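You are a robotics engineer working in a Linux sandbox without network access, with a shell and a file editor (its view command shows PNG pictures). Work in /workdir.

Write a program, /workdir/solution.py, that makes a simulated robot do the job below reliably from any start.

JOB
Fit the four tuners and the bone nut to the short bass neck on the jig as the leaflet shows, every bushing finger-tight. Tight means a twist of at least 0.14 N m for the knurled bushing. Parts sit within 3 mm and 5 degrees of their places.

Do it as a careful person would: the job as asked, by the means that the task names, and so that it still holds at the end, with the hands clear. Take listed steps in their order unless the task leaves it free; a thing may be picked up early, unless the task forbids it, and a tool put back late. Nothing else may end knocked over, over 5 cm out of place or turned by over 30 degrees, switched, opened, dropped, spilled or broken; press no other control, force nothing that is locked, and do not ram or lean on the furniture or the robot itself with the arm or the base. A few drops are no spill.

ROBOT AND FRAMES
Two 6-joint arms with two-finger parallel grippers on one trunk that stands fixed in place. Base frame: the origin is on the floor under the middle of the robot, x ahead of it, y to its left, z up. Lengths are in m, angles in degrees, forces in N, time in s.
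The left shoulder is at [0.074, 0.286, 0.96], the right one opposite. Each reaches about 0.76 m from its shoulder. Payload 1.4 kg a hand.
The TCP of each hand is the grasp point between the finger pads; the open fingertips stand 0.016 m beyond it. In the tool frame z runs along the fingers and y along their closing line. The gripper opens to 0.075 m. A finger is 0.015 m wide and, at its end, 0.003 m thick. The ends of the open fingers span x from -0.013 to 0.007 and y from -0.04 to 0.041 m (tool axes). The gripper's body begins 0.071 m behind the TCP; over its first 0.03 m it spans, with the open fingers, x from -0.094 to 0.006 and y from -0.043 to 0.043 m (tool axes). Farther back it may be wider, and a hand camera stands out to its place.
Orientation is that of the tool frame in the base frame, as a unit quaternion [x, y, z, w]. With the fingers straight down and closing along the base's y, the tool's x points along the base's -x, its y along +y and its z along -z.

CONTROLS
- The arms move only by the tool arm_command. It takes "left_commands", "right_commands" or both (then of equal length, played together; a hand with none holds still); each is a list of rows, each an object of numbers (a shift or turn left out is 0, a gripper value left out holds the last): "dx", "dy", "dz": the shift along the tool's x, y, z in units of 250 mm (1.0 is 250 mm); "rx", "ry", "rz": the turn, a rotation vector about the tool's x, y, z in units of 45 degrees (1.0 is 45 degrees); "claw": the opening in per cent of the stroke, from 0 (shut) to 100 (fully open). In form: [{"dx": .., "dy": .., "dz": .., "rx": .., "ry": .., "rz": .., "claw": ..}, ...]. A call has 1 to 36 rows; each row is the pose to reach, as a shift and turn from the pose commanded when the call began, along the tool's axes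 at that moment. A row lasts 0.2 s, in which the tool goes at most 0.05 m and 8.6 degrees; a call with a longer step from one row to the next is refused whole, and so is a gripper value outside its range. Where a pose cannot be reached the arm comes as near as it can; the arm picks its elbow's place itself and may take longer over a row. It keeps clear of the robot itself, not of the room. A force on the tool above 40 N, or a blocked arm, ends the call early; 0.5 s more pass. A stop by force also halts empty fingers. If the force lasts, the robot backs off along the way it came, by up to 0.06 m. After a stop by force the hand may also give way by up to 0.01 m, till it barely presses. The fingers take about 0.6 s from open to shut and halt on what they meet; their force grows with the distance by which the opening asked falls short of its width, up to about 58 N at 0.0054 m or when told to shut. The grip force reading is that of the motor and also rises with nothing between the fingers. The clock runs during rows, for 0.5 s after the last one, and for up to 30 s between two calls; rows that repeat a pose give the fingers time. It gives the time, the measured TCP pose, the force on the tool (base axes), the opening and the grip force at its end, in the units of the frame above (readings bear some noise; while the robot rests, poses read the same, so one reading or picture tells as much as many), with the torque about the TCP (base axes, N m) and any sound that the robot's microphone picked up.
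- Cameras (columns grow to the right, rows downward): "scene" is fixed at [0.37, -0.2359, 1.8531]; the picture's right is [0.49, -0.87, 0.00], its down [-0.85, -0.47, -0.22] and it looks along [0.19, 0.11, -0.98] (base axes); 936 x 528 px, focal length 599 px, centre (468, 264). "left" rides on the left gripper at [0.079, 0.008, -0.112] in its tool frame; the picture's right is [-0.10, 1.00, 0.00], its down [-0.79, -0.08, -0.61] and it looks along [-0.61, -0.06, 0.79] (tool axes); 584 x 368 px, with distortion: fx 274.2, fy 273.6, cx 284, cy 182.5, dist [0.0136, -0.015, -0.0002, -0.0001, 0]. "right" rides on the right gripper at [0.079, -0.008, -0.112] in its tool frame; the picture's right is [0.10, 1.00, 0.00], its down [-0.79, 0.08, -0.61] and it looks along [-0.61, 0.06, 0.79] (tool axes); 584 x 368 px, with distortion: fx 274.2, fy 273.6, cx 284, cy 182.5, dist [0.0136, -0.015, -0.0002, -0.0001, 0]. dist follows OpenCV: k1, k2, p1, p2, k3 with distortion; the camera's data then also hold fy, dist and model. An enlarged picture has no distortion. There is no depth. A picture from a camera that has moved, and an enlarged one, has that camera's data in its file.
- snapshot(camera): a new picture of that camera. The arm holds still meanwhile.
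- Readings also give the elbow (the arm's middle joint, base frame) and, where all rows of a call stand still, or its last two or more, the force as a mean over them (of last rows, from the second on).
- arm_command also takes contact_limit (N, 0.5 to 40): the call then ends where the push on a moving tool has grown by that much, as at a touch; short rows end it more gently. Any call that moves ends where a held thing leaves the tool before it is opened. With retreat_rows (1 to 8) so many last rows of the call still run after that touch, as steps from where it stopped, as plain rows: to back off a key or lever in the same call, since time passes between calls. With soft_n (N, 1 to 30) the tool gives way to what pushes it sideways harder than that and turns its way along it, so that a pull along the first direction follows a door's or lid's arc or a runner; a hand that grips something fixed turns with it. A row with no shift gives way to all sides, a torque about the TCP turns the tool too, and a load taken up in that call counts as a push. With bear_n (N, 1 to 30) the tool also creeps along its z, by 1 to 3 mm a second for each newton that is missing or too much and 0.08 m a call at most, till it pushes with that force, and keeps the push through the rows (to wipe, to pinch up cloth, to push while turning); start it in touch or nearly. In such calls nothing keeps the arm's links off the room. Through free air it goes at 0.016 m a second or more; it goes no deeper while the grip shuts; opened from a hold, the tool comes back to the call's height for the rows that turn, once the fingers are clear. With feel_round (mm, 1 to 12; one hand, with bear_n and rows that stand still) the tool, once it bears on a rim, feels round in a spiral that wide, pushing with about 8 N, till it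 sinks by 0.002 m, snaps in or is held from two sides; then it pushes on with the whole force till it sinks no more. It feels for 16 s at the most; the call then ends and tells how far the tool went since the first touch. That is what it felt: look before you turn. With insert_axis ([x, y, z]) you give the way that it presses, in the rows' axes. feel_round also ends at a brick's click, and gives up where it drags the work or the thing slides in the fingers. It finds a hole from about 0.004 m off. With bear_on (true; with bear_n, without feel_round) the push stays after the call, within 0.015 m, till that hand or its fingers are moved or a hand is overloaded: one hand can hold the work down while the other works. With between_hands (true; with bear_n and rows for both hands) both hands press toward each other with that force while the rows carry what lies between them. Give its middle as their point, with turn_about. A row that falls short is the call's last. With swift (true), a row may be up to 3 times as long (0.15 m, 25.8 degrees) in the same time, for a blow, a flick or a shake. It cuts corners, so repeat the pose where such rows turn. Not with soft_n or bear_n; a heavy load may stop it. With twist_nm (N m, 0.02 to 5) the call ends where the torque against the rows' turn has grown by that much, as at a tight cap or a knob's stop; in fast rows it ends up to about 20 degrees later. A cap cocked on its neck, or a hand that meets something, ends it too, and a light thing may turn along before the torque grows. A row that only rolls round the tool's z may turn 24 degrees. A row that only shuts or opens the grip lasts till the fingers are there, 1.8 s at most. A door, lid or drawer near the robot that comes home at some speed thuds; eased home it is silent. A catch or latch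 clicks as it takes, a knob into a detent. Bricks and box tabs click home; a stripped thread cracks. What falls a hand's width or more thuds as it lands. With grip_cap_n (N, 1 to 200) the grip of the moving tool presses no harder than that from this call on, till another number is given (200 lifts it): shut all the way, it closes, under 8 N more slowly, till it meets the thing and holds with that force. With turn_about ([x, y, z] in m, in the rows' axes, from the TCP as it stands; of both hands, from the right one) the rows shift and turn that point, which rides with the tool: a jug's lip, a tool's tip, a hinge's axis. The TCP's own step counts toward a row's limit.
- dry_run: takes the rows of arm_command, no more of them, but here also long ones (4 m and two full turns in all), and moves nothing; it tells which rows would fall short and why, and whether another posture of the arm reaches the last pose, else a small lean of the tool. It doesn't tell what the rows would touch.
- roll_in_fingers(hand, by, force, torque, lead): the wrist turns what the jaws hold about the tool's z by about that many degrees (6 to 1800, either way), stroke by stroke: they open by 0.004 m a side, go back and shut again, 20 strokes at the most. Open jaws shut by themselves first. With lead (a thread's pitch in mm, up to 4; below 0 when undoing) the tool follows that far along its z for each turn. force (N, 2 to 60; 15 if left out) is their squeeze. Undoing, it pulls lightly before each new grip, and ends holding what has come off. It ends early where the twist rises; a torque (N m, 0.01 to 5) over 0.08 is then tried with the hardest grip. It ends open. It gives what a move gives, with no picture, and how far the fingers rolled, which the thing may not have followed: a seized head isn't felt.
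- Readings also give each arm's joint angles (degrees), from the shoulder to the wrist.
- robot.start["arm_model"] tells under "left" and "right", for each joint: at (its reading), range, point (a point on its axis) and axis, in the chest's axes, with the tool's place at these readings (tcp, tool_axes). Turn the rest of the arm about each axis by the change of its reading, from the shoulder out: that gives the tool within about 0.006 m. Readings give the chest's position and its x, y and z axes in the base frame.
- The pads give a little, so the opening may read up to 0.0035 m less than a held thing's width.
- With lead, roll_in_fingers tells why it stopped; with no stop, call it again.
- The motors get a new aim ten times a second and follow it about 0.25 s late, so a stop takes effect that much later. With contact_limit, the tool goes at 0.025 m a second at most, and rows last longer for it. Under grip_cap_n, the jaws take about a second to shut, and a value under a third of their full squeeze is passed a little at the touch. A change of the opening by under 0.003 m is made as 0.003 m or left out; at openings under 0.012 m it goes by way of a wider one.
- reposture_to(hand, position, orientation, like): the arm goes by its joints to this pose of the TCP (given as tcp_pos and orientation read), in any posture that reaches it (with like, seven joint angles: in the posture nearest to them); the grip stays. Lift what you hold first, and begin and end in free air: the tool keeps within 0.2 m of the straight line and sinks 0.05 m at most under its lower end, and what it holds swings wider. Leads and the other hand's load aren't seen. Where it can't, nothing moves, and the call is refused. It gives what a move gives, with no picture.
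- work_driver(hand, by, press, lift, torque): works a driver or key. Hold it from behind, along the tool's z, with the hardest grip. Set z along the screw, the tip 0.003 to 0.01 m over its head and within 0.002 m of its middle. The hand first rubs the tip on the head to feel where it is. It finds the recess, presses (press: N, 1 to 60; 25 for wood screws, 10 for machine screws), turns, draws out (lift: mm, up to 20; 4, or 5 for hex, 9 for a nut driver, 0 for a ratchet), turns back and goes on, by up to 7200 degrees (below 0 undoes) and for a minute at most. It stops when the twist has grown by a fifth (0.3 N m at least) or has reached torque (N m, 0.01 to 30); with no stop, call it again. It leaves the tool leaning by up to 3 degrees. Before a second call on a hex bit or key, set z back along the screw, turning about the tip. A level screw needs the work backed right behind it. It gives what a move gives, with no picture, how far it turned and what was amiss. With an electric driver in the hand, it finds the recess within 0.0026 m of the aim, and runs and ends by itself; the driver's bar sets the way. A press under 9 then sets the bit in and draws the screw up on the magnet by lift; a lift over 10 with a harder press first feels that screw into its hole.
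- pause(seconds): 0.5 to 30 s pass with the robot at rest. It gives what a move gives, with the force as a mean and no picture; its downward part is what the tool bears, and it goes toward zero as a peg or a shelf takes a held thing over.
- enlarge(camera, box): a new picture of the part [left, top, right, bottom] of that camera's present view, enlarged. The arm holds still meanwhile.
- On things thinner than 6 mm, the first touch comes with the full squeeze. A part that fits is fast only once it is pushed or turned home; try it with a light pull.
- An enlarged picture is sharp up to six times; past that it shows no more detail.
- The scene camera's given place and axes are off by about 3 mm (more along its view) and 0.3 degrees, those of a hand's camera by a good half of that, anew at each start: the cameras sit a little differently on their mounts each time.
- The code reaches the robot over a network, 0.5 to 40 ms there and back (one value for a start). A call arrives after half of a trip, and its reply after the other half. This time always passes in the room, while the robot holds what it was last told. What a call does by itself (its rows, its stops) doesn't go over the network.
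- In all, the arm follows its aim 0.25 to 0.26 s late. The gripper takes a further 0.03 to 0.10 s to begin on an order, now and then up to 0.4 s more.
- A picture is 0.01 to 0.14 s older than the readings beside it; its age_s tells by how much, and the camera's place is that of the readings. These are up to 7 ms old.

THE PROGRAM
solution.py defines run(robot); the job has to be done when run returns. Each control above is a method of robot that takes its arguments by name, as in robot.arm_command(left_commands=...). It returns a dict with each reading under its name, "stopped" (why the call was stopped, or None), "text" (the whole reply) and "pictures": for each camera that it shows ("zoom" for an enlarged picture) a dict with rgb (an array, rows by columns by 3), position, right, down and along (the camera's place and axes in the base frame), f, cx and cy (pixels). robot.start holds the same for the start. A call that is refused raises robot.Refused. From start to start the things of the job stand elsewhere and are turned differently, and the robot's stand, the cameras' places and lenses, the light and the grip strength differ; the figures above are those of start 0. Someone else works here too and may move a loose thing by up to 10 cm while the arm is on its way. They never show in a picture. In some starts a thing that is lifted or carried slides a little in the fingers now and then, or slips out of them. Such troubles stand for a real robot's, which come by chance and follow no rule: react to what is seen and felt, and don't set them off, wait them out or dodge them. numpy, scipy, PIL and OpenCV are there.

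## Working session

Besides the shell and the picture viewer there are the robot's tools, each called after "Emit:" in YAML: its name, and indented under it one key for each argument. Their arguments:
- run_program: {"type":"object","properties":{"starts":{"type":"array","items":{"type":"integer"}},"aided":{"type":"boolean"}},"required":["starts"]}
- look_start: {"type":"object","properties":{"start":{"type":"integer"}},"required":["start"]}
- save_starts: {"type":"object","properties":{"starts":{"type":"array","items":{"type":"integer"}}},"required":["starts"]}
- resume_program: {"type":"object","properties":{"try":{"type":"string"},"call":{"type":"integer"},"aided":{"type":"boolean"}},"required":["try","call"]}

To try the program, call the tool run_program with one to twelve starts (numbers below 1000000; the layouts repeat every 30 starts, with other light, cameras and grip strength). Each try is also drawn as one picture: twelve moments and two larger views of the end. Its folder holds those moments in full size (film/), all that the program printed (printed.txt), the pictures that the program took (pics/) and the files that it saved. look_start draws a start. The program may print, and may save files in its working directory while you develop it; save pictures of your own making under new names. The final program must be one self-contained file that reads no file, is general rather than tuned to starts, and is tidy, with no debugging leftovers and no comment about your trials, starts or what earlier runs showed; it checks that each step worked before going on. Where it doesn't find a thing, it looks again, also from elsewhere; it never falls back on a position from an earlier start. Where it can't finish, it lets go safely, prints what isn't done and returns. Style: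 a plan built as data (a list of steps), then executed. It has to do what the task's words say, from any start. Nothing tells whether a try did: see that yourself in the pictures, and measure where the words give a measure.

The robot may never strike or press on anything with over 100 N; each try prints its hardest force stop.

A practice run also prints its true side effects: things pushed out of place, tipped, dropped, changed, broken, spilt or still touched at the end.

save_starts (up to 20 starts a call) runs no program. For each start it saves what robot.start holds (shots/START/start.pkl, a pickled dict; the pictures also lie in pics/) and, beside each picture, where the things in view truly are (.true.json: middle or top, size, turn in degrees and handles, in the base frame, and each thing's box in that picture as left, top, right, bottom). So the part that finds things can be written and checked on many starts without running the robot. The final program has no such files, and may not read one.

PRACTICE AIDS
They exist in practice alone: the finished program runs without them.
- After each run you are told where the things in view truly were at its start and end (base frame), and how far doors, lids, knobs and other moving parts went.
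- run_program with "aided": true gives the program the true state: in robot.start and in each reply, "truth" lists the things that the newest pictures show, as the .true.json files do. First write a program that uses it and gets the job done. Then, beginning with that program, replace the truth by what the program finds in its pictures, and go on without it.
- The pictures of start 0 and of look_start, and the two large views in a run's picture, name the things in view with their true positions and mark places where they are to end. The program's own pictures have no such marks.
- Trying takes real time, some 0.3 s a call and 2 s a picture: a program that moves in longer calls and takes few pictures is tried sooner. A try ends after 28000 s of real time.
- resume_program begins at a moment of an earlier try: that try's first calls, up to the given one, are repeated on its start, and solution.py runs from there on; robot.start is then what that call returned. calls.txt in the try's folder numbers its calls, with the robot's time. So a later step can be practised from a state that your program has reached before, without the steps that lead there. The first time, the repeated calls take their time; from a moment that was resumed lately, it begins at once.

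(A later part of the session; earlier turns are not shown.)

View /tmp/a.png

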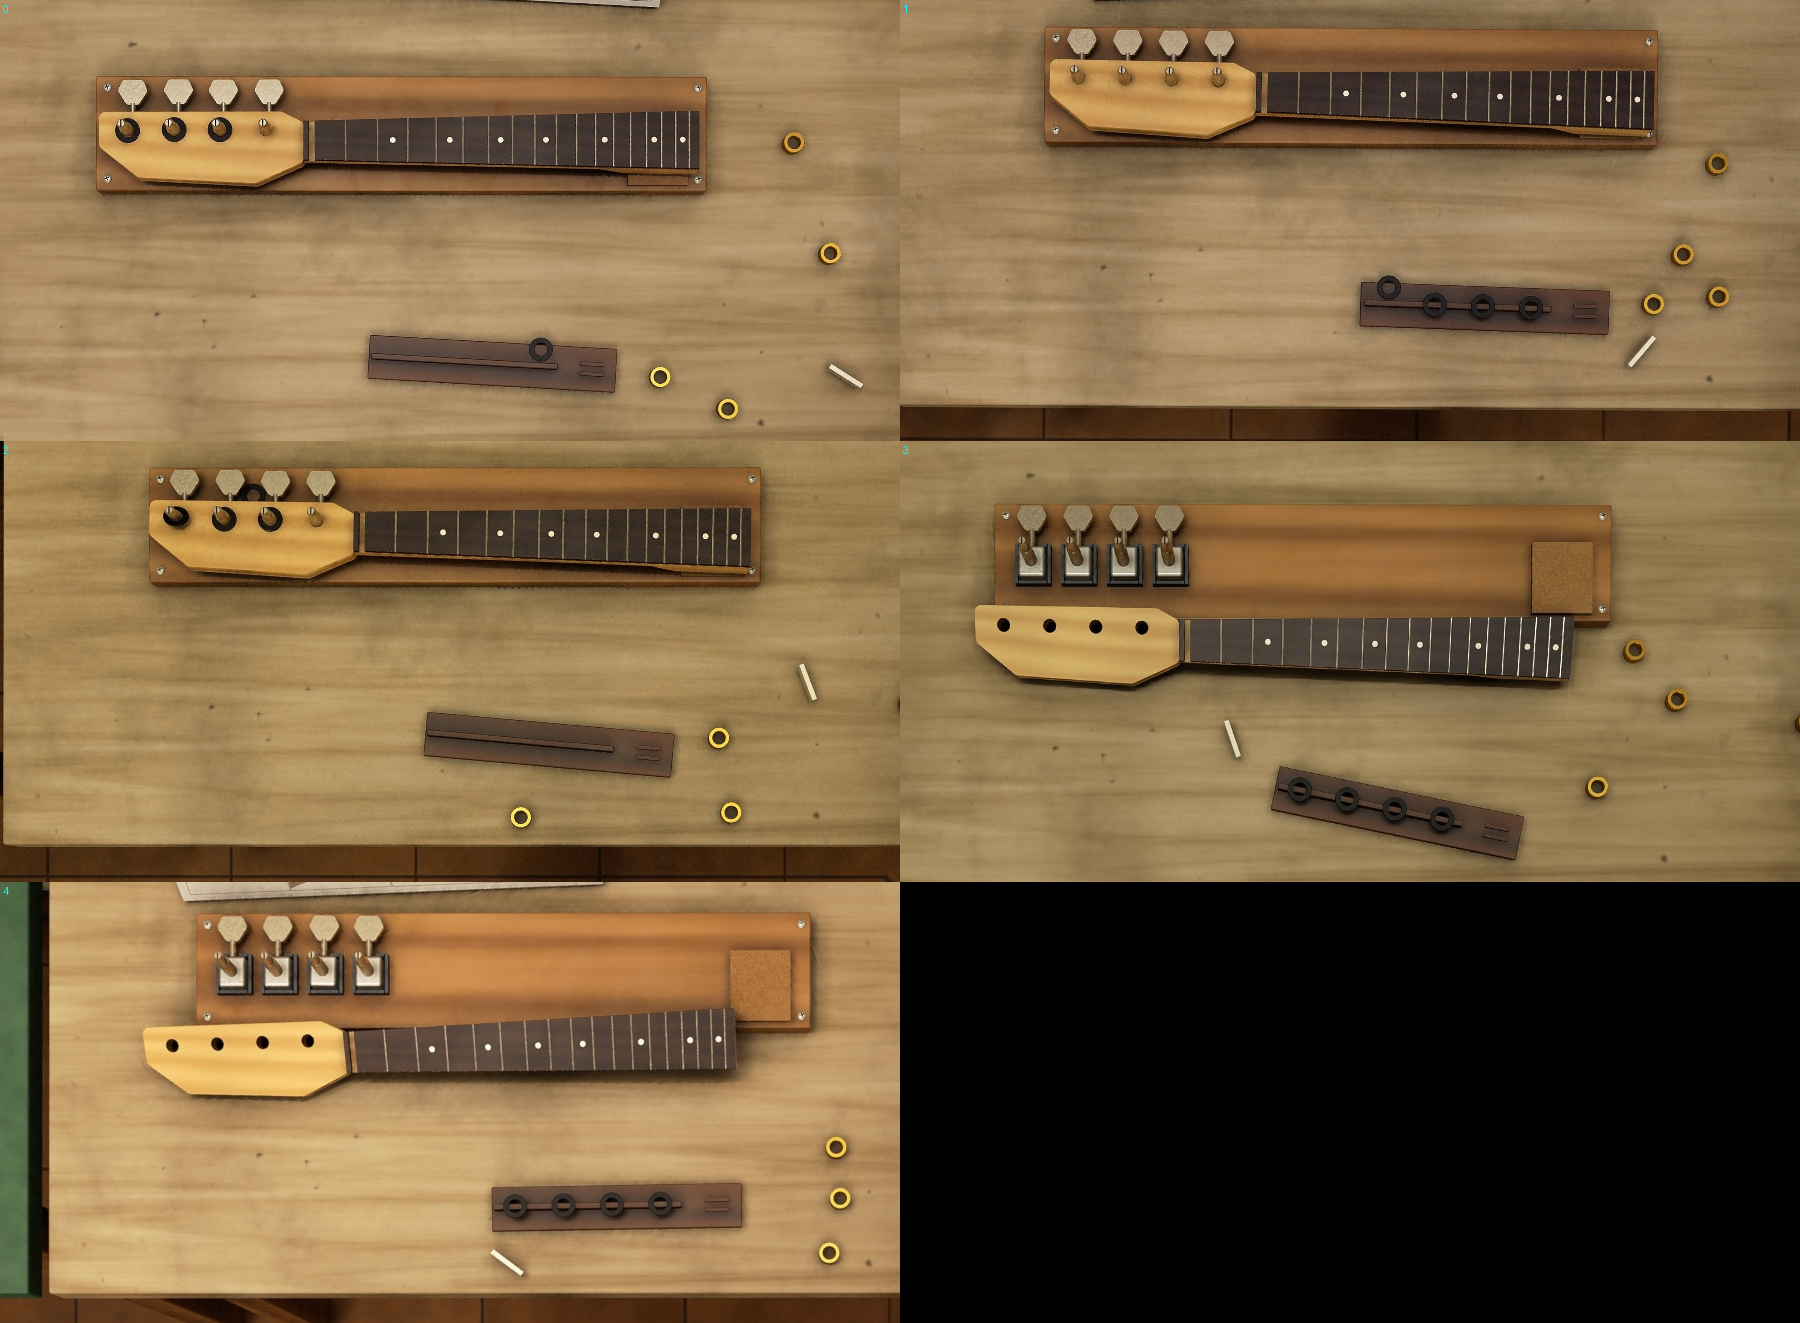

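```bash
cd /workdir; wc -l src/*; cat src/00_head* src/10_shapes* src/20_vision*
```

```text
   93 src/00_head.py
  222 src/10_shapes.py
  260 src/20_vision.py
  360 src/30_arm.py
  208 src/40_cell.py
  158 src/50_grips.py
  148 src/60_moves.py
  120 src/65_neck.py
  167 src/70_rings.py
   47 src/90_plan.py
 1783 total
"""Fits four tuners, their washers and bushings, and the bone nut to a bass neck on its jig.

The parts are found by laying edge models over the pictures.  The same models tell where the
hands truly are, and a filter learns from this how the arms depart from their readings.
The jig stands too far off for an upright hand, so the hands work leaning forward.
"""
import collections
import contextlib
import dataclasses
import functools
import itertools

import cv2
import numpy as np
from scipy.spatial import ConvexHull, cKDTree
from scipy.spatial.transform import Rotation

MM = 0.001
DEG = np.pi / 180
BENCH = 0.74


class Setback(Exception):
    """A step did not do what it should."""


class Halt(Setback):
    """A move was ended early."""


# ---------------------------------------------------------------- poses (4 x 4 matrices)

def shift(x=0.0, y=0.0, z=0.0):
    pose = np.eye(4)
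    pose[:3, 3] = x, y, z
    return pose


def turn(axis, degrees):
    i, j = {"x": (1, 2), "y": (2, 0), "z": (0, 1)}[axis]
    pose = np.eye(4)
    pose[i, i] = pose[j, j] = np.cos(degrees * DEG)
    pose[j, i] = np.sin(degrees * DEG)
    pose[i, j] = -pose[j, i]
    return pose


def inverse(pose):
    out = np.eye(4)
    out[:3, :3] = pose[:3, :3].T
    out[:3, 3] = -pose[:3, :3].T @ pose[:3, 3]
    return out


def apply(pose, points):
    return np.asarray(points, float) @ pose[:3, :3].T + pose[:3, 3]


def motion(twist, pivot):
    """The move that turns by twist[3:] about the pivot and shifts by twist[:3]; one for each twist."""
    pose = np.tile(np.eye(4), twist.shape[:-1] + (1, 1))
    pose[..., :3, :3] = Rotation.from_rotvec(twist[..., 3:]).as_matrix()
    pose[..., :3, 3] = twist[..., :3] + pivot - pose[..., :3, :3] @ pivot
    return pose


def gap(pose, other):
    """The shift and the rotation vector, in base axes, that lead from other to pose."""
    spin = Rotation.from_matrix(pose[:3, :3] @ other[:3, :3].T).as_rotvec()
    return np.r_[pose[:3, 3] - other[:3, 3], spin]


def heading(pose):
    return np.arctan2(pose[1, 0], pose[0, 0]) / DEG


def slant(pose):
    return np.arccos(np.clip(pose[2, 2], -1, 1)) / DEG


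def wrap(degrees, period=360):
    return (degrees + period / 2) % period - period / 2


def standing(x, y, yaw=0.0, height=0.0):
    return shift(x, y, BENCH + height) @ turn("z", yaw)


def spread(xy, z, tilt, yaw):
    """Standard deviations of a pose, from millimetres and degrees."""
    return np.array([xy * MM, xy * MM, z * MM, tilt * DEG, tilt * DEG, yaw * DEG]) + 1e-7


# ---------------------------------------------------------------- shapes (in mm)

WALL, WOOD, CHERRY, CORK = (150, 135, 105), (175, 143, 97), (170, 110, 60), (160, 110, 62)
MAPLE, ROSEWOOD, WALNUT = (212, 160, 66), (62, 50, 50), (95, 62, 48)
BLACK, GRAPHITE, SLATE, SHADOW = (28, 28, 28), (35, 35, 35), (55, 58, 60), (55, 35, 18)
BONE, STEEL, BRASS, BRONZE, MIRROR = (240, 235, 212), (185, 178, 162), (235, 190, 50), (150, 95, 20), None


class Solid:
    """A convex piece of a thing: its face planes, its edges, points on its skin and its colour.

    traced tells which edges are looked for in pictures: "all", "upper" or "none".
    """

    def __init__(self, corners, colour, traced="all"):
        corners = np.asarray(corners, float) * MM
        hull = ConvexHull(corners)
        self.planes, face = np.unique(np.round(hull.equations, 7), axis=0, return_inverse=True)
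        self.corners, self.colour = corners[hull.vertices], colour
        self.triangles = corners[hull.simplices]
        ends, faces = [], []
        for i, simplex in enumerate(hull.simplices):
            for k, j in enumerate(hull.neighbors[i]):
                underneath = min(self.planes[face[i], 2], self.planes[face[j], 2]) < -0.9
                wanted = traced == "all" or (traced == "upper" and not underneath)
                if i < j and face[i] != face[j] and wanted:
                    a, b = corners[np.delete(simplex, k)]
                    cuts = np.linspace(a, b, int(np.linalg.norm(b - a) / 0.02) + 2)
                    ends += zip(cuts, cuts[1:])
                    faces += [(face[i], face[j])] * (len(cuts) - 1)
        self.ends, self.faces = np.reshape(ends, (-1, 2, 3)), np.array(faces, int).reshape(-1, 2)
        normals = self.planes[self.faces, :3]
        self.sharp = (normals[:, 0] * normals[:, 1]).sum(1) < 0.5

    @functools.lru_cache(None)
    def skin(self, spacing):
        points = [self.corners]
        for triangle in self.triangles:
            tip = np.linalg.norm(np.roll(triangle, 1, 0) - np.roll(triangle, -1, 0), axis=1).argmin()
            a, b, c = np.roll(triangle, -tip, 0)
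            length = max(np.linalg.norm(b - a), np.linalg.norm(c - a))
            for share in np.linspace(0, 1, int(length / spacing) + 2)[1:]:
                count = int(share * np.linalg.norm(c - b) / spacing) + 2
                points.append(np.linspace(a + share * (b - a), a + share * (c - a), count))
        points = np.concatenate(points)
        return points[np.unique(np.round(points / (0.7 * spacing)), axis=0, return_index=True)[1]]


def prism(outline, low, high, colour, traced="all"):
    return Solid([(x, y, z) for x, y in outline for z in (low, high)], colour, traced)


def box(xs, ys, zs, colour, traced="all"):
    return Solid(list(itertools.product(xs, ys, zs)), colour, traced)


def lathe(profile, colour, x=0.0, y=0.0, sides=24, traced="all"):
    """A round piece with an upright axis, from (diameter, height) pairs."""
    angles = np.arange(sides) * 2 * np.pi / sides
    return Solid([(x + d / 2 * np.cos(a), y + d / 2 * np.sin(a), z)
                  for d, z in profile for a in angles], colour, traced)


def spot(diameter, z, colour, x=0.0, y=0.0, sides=24):
    return lathe([(diameter, z), (diameter, z + 0.06)], colour, x, y, sides)


PITCH = 45.0
BOARD, RIM, CORK_TOP = 18.0, 25.0, 24.0
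CASE, THREAD_TOP, POST_TOP = 14.0, 38.0, 52.0
HEAD_BACK, HEAD_FACE, SLOT_FLOOR, FRETBOARD = 8.0, 22.0, 24.0, 29.0
NECK_AXIS, SLOT, NECK_END = -12.0, -180.0, -554.5
RIDGE, SEAT_PITCH, WASHER_THICK, BUSHING_HIGH, NUT_HIGH = 15.0, 48.0, 2.0, 9.0, 10.5


def half_width(y):
    return 19.0 + 9.0 * (y - SLOT) / (NECK_END - SLOT)


def jig_shape():
    """The origin is on the bench under the first pocket; the pockets follow along -y."""
    solids = [box((-52.2, 62.6), (40.0, -569.2), (0, BOARD), CHERRY),
              box((-47.0, 23.0), (-490.0, -549.5), (BOARD, CORK_TOP), CORK)]
    for x, y in itertools.product((-40.7, 50.6), (28.1, -560.3)):
        solids.append(lathe([(7.4, BOARD), (4.4, BOARD + 1.5)], STEEL, x, y, 12))
    for y in -PITCH * np.arange(4):
        high = (BOARD, RIM)
        solids.append(box((-19.5, -16.0), (y - 17.4, y + 17.4), high, SLATE))
        for side in (-1, 1):
            solids.append(box((-19.5, 19.5), (y + side * 13.5, y + side * 17.4), high, SLATE))
            solids.append(box((16.0, 19.5), (y + side * 5.5, y + side * 17.4), high, SLATE))
    return solids


def neck_shape():
    """The origin is under the first hole, level with the back of the heel."""
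    def strip(start, end):
        return [(NECK_AXIS + side * half_width(y), y) for y in (start, end) for side in (-1, 1)]

    head = [(17.8, 23.8), (13.8, 27.8), (-15.9, 27.8), (-46.0, -9.9), (-52.0, -124.8),
            (-31.0, -172.0), (7.0, -172.0), (17.8, -150.0)]
    back = [(NECK_AXIS + half_width(y) * np.cos(a), y, SLOT_FLOOR - 22 * np.sin(a))
            for y in (-172.0, -470.0) for a in np.linspace(0, np.pi, 9)]
    solids = [prism(head, HEAD_BACK, HEAD_FACE, MAPLE, "upper"),
              prism(strip(SLOT - 3, NECK_END), SLOT_FLOOR, FRETBOARD, ROSEWOOD),
              prism(strip(SLOT + 3, SLOT + 8), SLOT_FLOOR, FRETBOARD, ROSEWOOD),
              Solid(back, MAPLE, "none"),
              prism(strip(-470.0, NECK_END), 0, SLOT_FLOOR, MAPLE, "none")]
    solids += [spot(13.0, HEAD_FACE, SHADOW, 0, -PITCH * i) for i in range(4)]
    frets = SLOT - 583.2 * (1 - 0.5 ** (np.arange(18) / 12))
    solids += [spot(5.5, FRETBOARD, BONE, NECK_AXIS, frets[i - 1:i + 1].mean(), 12)
               for i in (3, 5, 7, 9, 12, 15, 17)]
    return solids


def tuner_shape(dull):
    """The origin is under the post; the key points along x.  The lid shines, but for a dull margin."""
    def rounded(*corners):
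        return [(sx * (15.0 - a), sy * (12.9 - b), z) for sx in (-1, 1) for sy in (-1, 1) for a, b, z in corners]

    key = [(x, side * y) for x, y in ((30.6, 5.9), (44.3, 14.7), (55.0, 9.8)) for side in (-1, 1)]
    return [Solid(rounded((2, 2, 0), (0, 2, 2), (2, 0, 2), (0, 2, CASE - 1.3), (2, 0, CASE - 1.3)), MIRROR),
            Solid(rounded((dull, 2, CASE - 1.3), (2, dull, CASE - 1.3), (2, 2, CASE)), (225, 222, 212)),
            prism(key, 8.2, 11.7, STEEL, "upper"), box((15, 31), (-2.2, 2.2), (7.8, 12), STEEL, "none"),
            lathe([(11.8, CASE), (11.8, THREAD_TOP - 1.5), (9, THREAD_TOP)], MIRROR),
            lathe([(9, THREAD_TOP), (9, POST_TOP - 2.5), (6.2, POST_TOP)], MIRROR),
            spot(6.2, POST_TOP, STEEL, sides=16)]


def rest_shape():
    """The origin is on the bench under the first washer; the others follow along -y."""
    return [box((-21.8, 21.8), (24.5, -224.5), (0, 6), WALNUT),
            box((-3, 3), (21, -165), (6, RIDGE), WALNUT, "none"),
            box((-7, 7), (-186, -210), (6, 11), WALNUT, "none")]


def ring_shape(outer, high, colour):
    return [lathe([(outer - 1.6, 0), (outer, 0.8), (outer, high - 0.6), (outer - 1, high - 0.1)], colour, sides=32)]


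def finger_shape(side):
    """In tool axes, with the pad at y = 0; from its end back to the slide."""
    sections = [[(x, side * y, z) for x in (back, 6.0) for y in (0, thick)]
                for back, thick, z in ((-5.9, 2.9, 14.3), (-26.2, 7.5, -12.3), (-50.0, 26.1, -58.2))]
    return [Solid(sections[0] + sections[1], BLACK), Solid(sections[1] + sections[2], BLACK)]


SHAPES = {
    "jig": jig_shape(),
    "neck": neck_shape(),
    "tuner": tuner_shape(0.1),
    "tuner from above": tuner_shape(1.7),
    "rest": rest_shape(),
    "washer": ring_shape(24, WASHER_THICK, GRAPHITE) + [spot(13.3, WASHER_THICK, WALNUT)],
    "bushing": ring_shape(20.3, BUSHING_HIGH, BRONZE) + [spot(19.8, BUSHING_HIGH - 0.1, BRASS),
                                                         spot(13.6, BUSHING_HIGH, (85, 62, 35))],
    "nut": [box((-19, 19), (-2.4, 2.4), (0, NUT_HIGH), BONE)],
    "bench": [box((-500, 700), (-1500, 1500), (-30, 0), WOOD, "none")],
    "rear": [box((85, 400), (-1200, 600), (0, 250), WALL, "none")],
    "side": [box((-170, 400), (-600, 0), (0, 105), WALL, "none"),
             box((-170, 400), (-600, -90), (0, 200), WALL, "none")],
    "finger+": finger_shape(1),
    "finger-": finger_shape(-1),
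    "palm": [box((-94, 6), (-48, 48), (-101, -58), BLACK, "none"),
             box((-76, -12), (-32, 32), (-200, -101), BLACK, "none")],
    "camera": [box((62, 96), (-25, 25), (-132, -100), BLACK, "none"),
               box((-12, 70), (-6, 6), (-135, -112), BLACK, "none")],
}


class Thing:
    """A shape at a pose."""

    def __init__(self, kind, pose):
        self.kind, self.pose, self.solids = kind, pose, SHAPES[kind]

    @property
    def place(self):
        return self.pose[:3, 3]

    def moved(self, move):
        return Thing(self.kind, move @ self.pose)

    def skin(self, spacing=0.004):
        return apply(self.pose, np.concatenate([solid.skin(spacing) for solid in self.solids]))


GROUND = Thing("bench", standing(0.6, 0))


def hand_parts(pose, width):
    return [Thing("finger+", pose @ shift(y=width / 2)), Thing("finger-", pose @ shift(y=-width / 2)),
            Thing("palm", pose)]


@functools.lru_cache(None)
def hand_skin(width):
    parts = hand_parts(np.eye(4), width) + [Thing("camera", np.eye(4))]
    return np.concatenate([part.skin(0.003 if "finger" in part.kind else 0.008) for part in parts])


class Relief:
    """How high the things stand over each square millimetre of the bench, with a margin round them."""

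    CORNER, SIZE = np.array([0.0, -0.9]), np.array([1000, 1800])

    def __init__(self, things, margin):
        heights = np.zeros(self.SIZE, np.float32)
        solids = [apply(thing.pose, solid.corners) for thing in things for solid in thing.solids]
        for corners in sorted(solids, key=lambda corners: corners[:, 2].max()):
            outline = cv2.convexHull(self.cells(corners)[:, ::-1].copy())
            cv2.fillConvexPoly(heights, outline, float(corners[:, 2].max() - BENCH))
        disc = cv2.getStructuringElement(cv2.MORPH_ELLIPSE, (2 * round(margin / MM) + 1,) * 2)
        self.heights = cv2.dilate(heights, disc)

    def cells(self, points):
        return np.clip(np.round((points[:, :2] - self.CORNER) / MM), 0, self.SIZE - 1).astype(np.int32)

    def headroom(self, points):
        return (points[:, 2] - BENCH - self.heights[tuple(self.cells(points).T)]).min()


# ---------------------------------------------------------------- laying shapes over pictures

class View:
    """A picture with its camera; the pose's axes are the picture's right, down and along."""

    def __init__(self, picture):
        self.rgb = np.ascontiguousarray(picture["rgb"], np.uint8)
        self.size = np.array(self.rgb.shape[1::-1])
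        self.focal = np.array([picture["f"], picture.get("fy", picture["f"])], float)
        self.centre = np.array([picture["cx"], picture["cy"]], float)
        self.bend = np.asarray(picture.get("dist", (0, 0)), float)[:2]
        self.pose = np.eye(4)
        axes = np.stack([picture["right"], picture["down"], picture["along"]], 1)
        self.pose[:3, :3] = Rotation.from_matrix(axes).as_matrix()
        self.pose[:3, 3] = picture["position"]
        self.blurred = {}

    def swell(self, flat):
        r2 = np.minimum((flat ** 2).sum(-1, keepdims=True), 2.0)
        return 1 + r2 * (self.bend[0] + r2 * self.bend[1])

    def depth(self, points):
        return (points - self.pose[:3, 3]) @ self.pose[:3, 2]

    def project(self, points):
        local = (np.asarray(points, float) - self.pose[:3, 3]) @ self.pose[:3, :3]
        flat = local[..., :2] / np.maximum(local[..., 2:], 1e-3)
        return flat * self.swell(flat) * self.focal + self.centre

    def rays(self, pixels):
        flat = (np.asarray(pixels, float) - self.centre) / self.focal
        flat = flat / self.swell(flat / self.swell(flat))
        return flat @ self.pose[:3, :2].T + self.pose[:3, 2]

    def shows(self, pixels, border=0):
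        return ((pixels > border) & (pixels < self.size - border)).all(-1)

    def gain(self):
        """The factors that bring the bench top, which most of the work area shows, to its own colour."""
        level = np.stack(np.meshgrid(np.linspace(0.4, 0.8, 40), np.linspace(-0.5, 0.4, 80), BENCH), -1)
        pixels = self.project(level.reshape(-1, 3))
        seen = self.colours(pixels[None], 2.0)[0, self.shows(pixels)]
        return np.float32(WOOD) / np.median(seen, axis=0).clip(20) if len(seen) else 1.0

    def colours(self, pixels, blur):
        if blur not in self.blurred:
            self.blurred[blur] = cv2.GaussianBlur(self.rgb, (0, 0), blur)
        return cv2.remap(self.blurred[blur], (pixels - 0.5).astype(np.float32), None,
                         cv2.INTER_LINEAR, borderMode=cv2.BORDER_REPLICATE).astype(np.float32)


def cast(view, things, pixels):
    """What each pixel should show: its depth, the solid's number and its colour (nan: a mirror)."""
    rays = view.rays(pixels)
    depth, owner = np.full(len(rays), 9.0), np.full(len(rays), -1)
    colour = np.tile(np.array(WALL, float), (len(rays), 1))
    number = -1
    for thing in things:
        eye, local = apply(inverse(thing.pose), view.pose[:3, 3]), rays @ thing.pose[:3, :3]
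        for solid in thing.solids:
            number += 1
            corners = apply(thing.pose, solid.corners)
            ahead = view.depth(corners) > 0.01
            if not ahead.any():
                continue
            near = np.arange(len(rays))
            if ahead.all():
                outline = view.project(corners)
                near = near[((pixels > outline.min(0) - 2) & (pixels < outline.max(0) + 2)).all(1)]
            if not len(near):
                continue
            slope = local[near] @ solid.planes[:, :3].T + 1e-12
            meets = -(solid.planes[:, :3] @ eye + solid.planes[:, 3]) / slope
            entries = np.where(slope < 0, meets, -9.0)
            face, entry = entries.argmax(1), entries.max(1)
            hit = (entry < np.where(slope > 0, meets, 9.0).min(1)) & (entry > 0) & (entry < depth[near])
            upward = solid.planes[face[hit], :3] @ thing.pose[2, :3]
            near = near[hit]
            depth[near], owner[near] = entry[hit], number
            shade = (0.65 + 0.35 * upward)[:, None]
            colour[near] = shade * solid.colour if solid.colour else np.nan
    return depth, owner, colour


class Edges:
    """Points on the visible edges of some things, with the change of colour expected at each."""

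    def __init__(self, view, things, others, spacing=4.0):
        ends, owners, number = [np.zeros((0, 2, 3))], [np.zeros((0, 2), int)], -1
        for k, thing in enumerate(things):
            eye = apply(inverse(thing.pose), view.pose[:3, 3])
            for solid in thing.solids:
                number += 1
                if len(solid.ends):
                    front = (solid.planes[:, :3] @ eye + solid.planes[:, 3] > 0)[solid.faces].sum(1)
                    seen = (front == 1) | ((front == 2) & solid.sharp)
                    ends.append(apply(thing.pose, solid.ends[seen]))
                    owners.append(np.tile([number, k], (seen.sum(), 1)))
        ends, owners = np.concatenate(ends), np.concatenate(owners)
        pixels = view.project(ends)
        keep = (view.depth(ends) > 0.02).all(1) & view.shows(pixels.mean(1), -0.3 * view.size[0])
        ends, owners, run = ends[keep], owners[keep], pixels[keep, 1] - pixels[keep, 0]
        lengths = np.linalg.norm(run, axis=1) + 1e-9
        marks = np.arange(spacing / 2, lengths.sum(), max(spacing, lengths.sum() / 2500))
        piece = np.searchsorted(lengths.cumsum(), marks)
        share = (lengths.cumsum()[piece] - marks) / lengths[piece]
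        points = ends[piece, 1] + share[:, None] * (ends[piece, 0] - ends[piece, 1])
        normals = (run[piece] / lengths[piece, None])[:, ::-1] * [1, -1]
        pixels = view.project(points)
        sides = np.concatenate([pixels + 1.2 * normals, pixels - 1.2 * normals])
        depth, owner, colour = (np.array(np.split(a, 2)) for a in cast(view, things + others, sides))
        own, mirror = owner == owners[piece, 0], np.isnan(colour[..., 0]).any(0)
        hidden = (~own & (depth < view.depth(points) - 0.004 - 3 * view.depth(points) ** 2
                          / view.focal[0] / np.abs(view.pose[2, 3] - points[:, 2]).clip(0.02))).any(0)
        contrast = np.nan_to_num(colour[0] - colour[1])
        strength = np.linalg.norm(contrast, axis=1)
        keep = (view.shows(pixels, 4) & own.any(0) & ~hidden
                & np.where(mirror, ~np.isnan(colour[..., 0]).all(0), strength > 25))
        self.view, self.points, self.normals = view, points[keep], normals[keep]
        self.contrast = (contrast / (strength[:, None] + 1e-9))[keep]
        self.mirror, self.thing = mirror[keep], owners[piece, 1][keep]

    def response(self, change):
        """How well changes of colour (edges by trials by 3) match what is expected, 0 to 1."""
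        signed = np.einsum("ijk,ik->ij", change, self.contrast)
        value = np.where(self.mirror[:, None], 0.7 * np.linalg.norm(change, axis=2), signed)
        return value.clip(0) / (np.abs(value) + 12)

    def scores(self, moves, blur):
        """The mean match of the edges after each of the moves."""
        scores = []
        for some in np.array_split(moves, len(moves) // 400 + 1):
            points = np.einsum("kab,ib->ika", some[:, :3, :3], self.points) + some[:, :3, 3]
            pixels, step = self.view.project(points), blur * self.normals[:, None]
            change = self.view.colours(pixels + step, blur) - self.view.colours(pixels - step, blur)
            scores.append((self.response(0.5 * change) * self.view.shows(pixels)).mean(0))
        return np.concatenate(scores)

    def offsets(self, move, reach):
        """How far along its normal each edge is found, and how clearly."""
        steps = np.arange(-reach - 2, reach + 2.01, 0.5)
        pixels = self.view.project(apply(move, self.points))[:, None] + steps[:, None] * self.normals[:, None]
        along = 1.5 * self.normals[:, None, ::-1] * [1, -1]
        profile = sum(self.view.colours(pixels + k * along, 0.7) for k in (-1, 0, 1)) / 3
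        match, steps = self.response((profile[:, 3:] - profile[:, :-3]) / 1.5), steps[:-3] + 0.75
        left, middle, right = match[:, :-2], match[:, 1:-1], match[:, 2:]
        peaks = np.where((middle >= left) & (middle > right), middle, 0)
        best = (peaks * np.exp(-0.5 * (steps[1:-1] / reach) ** 2)).argmax(1)
        a, b, c = (m[np.arange(len(best)), best] for m in (left, middle, right))
        found = steps[1:-1][best] + 0.25 * ((a - c) / np.minimum(a - 2 * b + c, -1e-6)).clip(-2, 2)
        return found, (2.5 * peaks[np.arange(len(best)), best] - 0.25).clip(0, 1)

    def jacobian(self, move, pivot):
        points = apply(move, self.points)
        here = self.view.project(points)
        slope = np.stack([((self.view.project(points + 1e-5 * axis) - here) * self.normals).sum(1)
                          for axis in np.eye(3)], 1) / 1e-5
        return np.hstack([slope, np.cross(points - pivot, slope)])


class Fit:
    """The move that lays some things over pictures of them, and how well it does.

    sigma holds the move to what is likely; information is what the pictures tell about it,
    and quality the share of the expected edges that is seen.
    """

    def __init__(self, views, things, others, pivot, sigma, reaches=(6, 3, 1.5), start=None):
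        self.move = np.eye(4) if start is None else start
        self.information, self.quality, self.count = np.zeros((6, 6)), 0.0, 0
        self.shares = np.zeros((2, len(things)))
        prior = np.diag(np.asarray(sigma) ** -2.0) if np.ndim(sigma) == 1 else np.linalg.inv(sigma)
        for reach in reaches:
            moved = [thing.moved(self.move) for thing in things]
            sets = [e for e in (Edges(view, moved, others) for view in views) if len(e.points)]
            if not sets:
                return
            base = inverse(self.move)
            for _ in range(3):
                since, centre = self.move @ base, apply(self.move, pivot)
                found, clear = map(np.concatenate, zip(*(e.offsets(since, reach) for e in sets)))
                jacobian = np.concatenate([e.jacobian(since, centre) for e in sets])
                so_far, step = gap(self.move @ shift(*pivot), shift(*pivot)), np.zeros(6)
                for width in (reach, 0.6 * reach, 0.4 * reach + 0.2):
                    weight = clear / (1 + ((found - jacobian @ step) / width) ** 2) ** 2
                    self.information = jacobian.T @ (jacobian * weight[:, None]) / (2 + reach) ** 2
                    pull = jacobian.T @ (weight * found) / (2 + reach) ** 2
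                    step = np.linalg.solve(self.information + prior, pull - prior @ so_far)
                self.move = motion(step, centre) @ self.move
        seen = clear * np.exp(-0.5 * ((found - jacobian @ step) / 1.2) ** 2)
        owner = np.concatenate([e.thing for e in sets])
        self.shares = np.array([np.bincount(owner, w, len(things)) for w in (seen, None)])
        self.quality, self.count = seen.mean(), len(seen)


def best_fit(views, things, others, pivot, sigma, moves, blur=2.0, tries=3):
    """Tries the moves on the first view and refines the best few that differ."""
    edges = Edges(views[0], things, others)
    if len(edges.points) < 10:
        return Fit(views, things, others, pivot, sigma)
    edges = Edges(views[0], things, others, 4.0 * max(1, len(edges.points) / 250))
    scores, fits = edges.scores(moves, blur), []
    probes = edges.points[::len(edges.points) // 6 + 1]
    places = views[0].project(np.einsum("kab,ib->kia", moves[:, :3, :3], probes) + moves[:, None, :3, 3])
    for _ in range(tries):
        best = scores.argmax()
        if fits and scores[best] < 0.75 * top:
            break
        top = top if fits else scores[best]
        fits.append(Fit(views, things, others, pivot, sigma, (3 * blur, 2 * blur, 3, 1.5), moves[best]))
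        scores[np.linalg.norm(places - places[best], axis=2).mean(1) < 3 * blur] = -1
    most = max(fit.count for fit in fits) + 1
    return max(fits, key=lambda fit: fit.quality * min(1, fit.count / most / 0.7))


def grid(pivot, axes, spans, steps):
    """Moves along and about the given axes: spans and steps hold three shifts and three turns."""
    ranges = [np.arange(-round(span / step), round(span / step) + 1) * step if span else [0.0]
              for span, step in zip(spans, steps)]
    twists = np.stack(np.meshgrid(*ranges), -1).reshape(-1, 2, 3) @ axes.T
    return motion(twists.reshape(-1, 6), pivot)


def scatter(pivot, sigma, count=600):
    """Moves of a likely size, the first of them none at all."""
    return motion(np.random.default_rng(0).normal(size=(count, 6)) * sigma * np.linspace(0, 2, count)[:, None] ** 0.5, pivot)


def slopes(picture, hue, low, high):
    """Which way a map grows in that hue between two levels, with strong edges counting alike."""
    grey = np.clip((picture @ np.float32(hue) - low) / (high - low), 0.1, 0.9).astype(np.float32)
    slope = np.stack(np.gradient(cv2.GaussianBlur(grey, (0, 0), 1.2)), -1)
    return slope / (np.linalg.norm(slope, axis=2, keepdims=True) + 0.15)


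def likely_poses(view, model, top, hue, yaws, region, step=0.0015):
    """Where and how turned a thing, lying as the model does, best matches the picture."""
    corners = apply(model.pose, np.concatenate([solid.corners for solid in model.solids]))
    radius = int(min(np.linalg.norm(corners[:, :2], axis=1).max(), 0.2) / step) + 4
    size = (np.subtract(region[1], region[0]) / step).astype(int) + 1
    x, y = np.meshgrid(*(region[0][i] + step * np.arange(-radius, size[i] + radius) for i in (0, 1)),
                       indexing="ij")
    level = np.stack([x, y, np.full_like(x, BENCH + top * MM)], -1)
    shown = view.shows(view.project(level), 2) & (view.depth(level) > 0.02)
    eye = View({"rgb": np.zeros((2 * radius + 1,) * 2 + (3,)), "f": 5 / step, "cx": radius, "cy": radius,
                "position": (0, 0, level[0, 0, 2] + 5), "right": (0, 1, 0), "down": (1, 0, 0),
                "along": (0, 0, -1)})
    drawn = cast(eye, [model, Thing("bench", standing(0, 0))], np.indices(eye.size).T.reshape(-1, 2))[2]
    drawn = np.where(np.isnan(drawn), STEEL, drawn).reshape(eye.rgb.shape).astype(np.float32)
    low, high = np.dot(WOOD, hue), (drawn @ hue).max()
    field = slopes(view.colours(view.project(level), 0.7) * view.gain(), hue, low, high) * shown[..., None]
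    best, best_yaw = np.full(size, -1.0), np.zeros(size)
    for yaw in yaws:
        spin = cv2.getRotationMatrix2D((radius, radius), float(yaw), 1)
        pattern = slopes(cv2.warpAffine(drawn, spin, drawn.shape[:2], borderValue=WOOD), hue, low, high)
        score = cv2.matchTemplate(field, pattern, cv2.TM_CCORR) / (pattern ** 2).sum()
        best_yaw[score > best], best = yaw, np.maximum(score, best)
    peaks = np.argwhere((best >= cv2.dilate(best, np.ones((9, 9)))) & (best > 0.25))
    return [(shift(*(region[0] + step * peak)) @ turn("z", best_yaw[tuple(peak)]) @ model.pose,
             best[tuple(peak)]) for peak in peaks[np.argsort(-best[tuple(peaks.T)])]]
```

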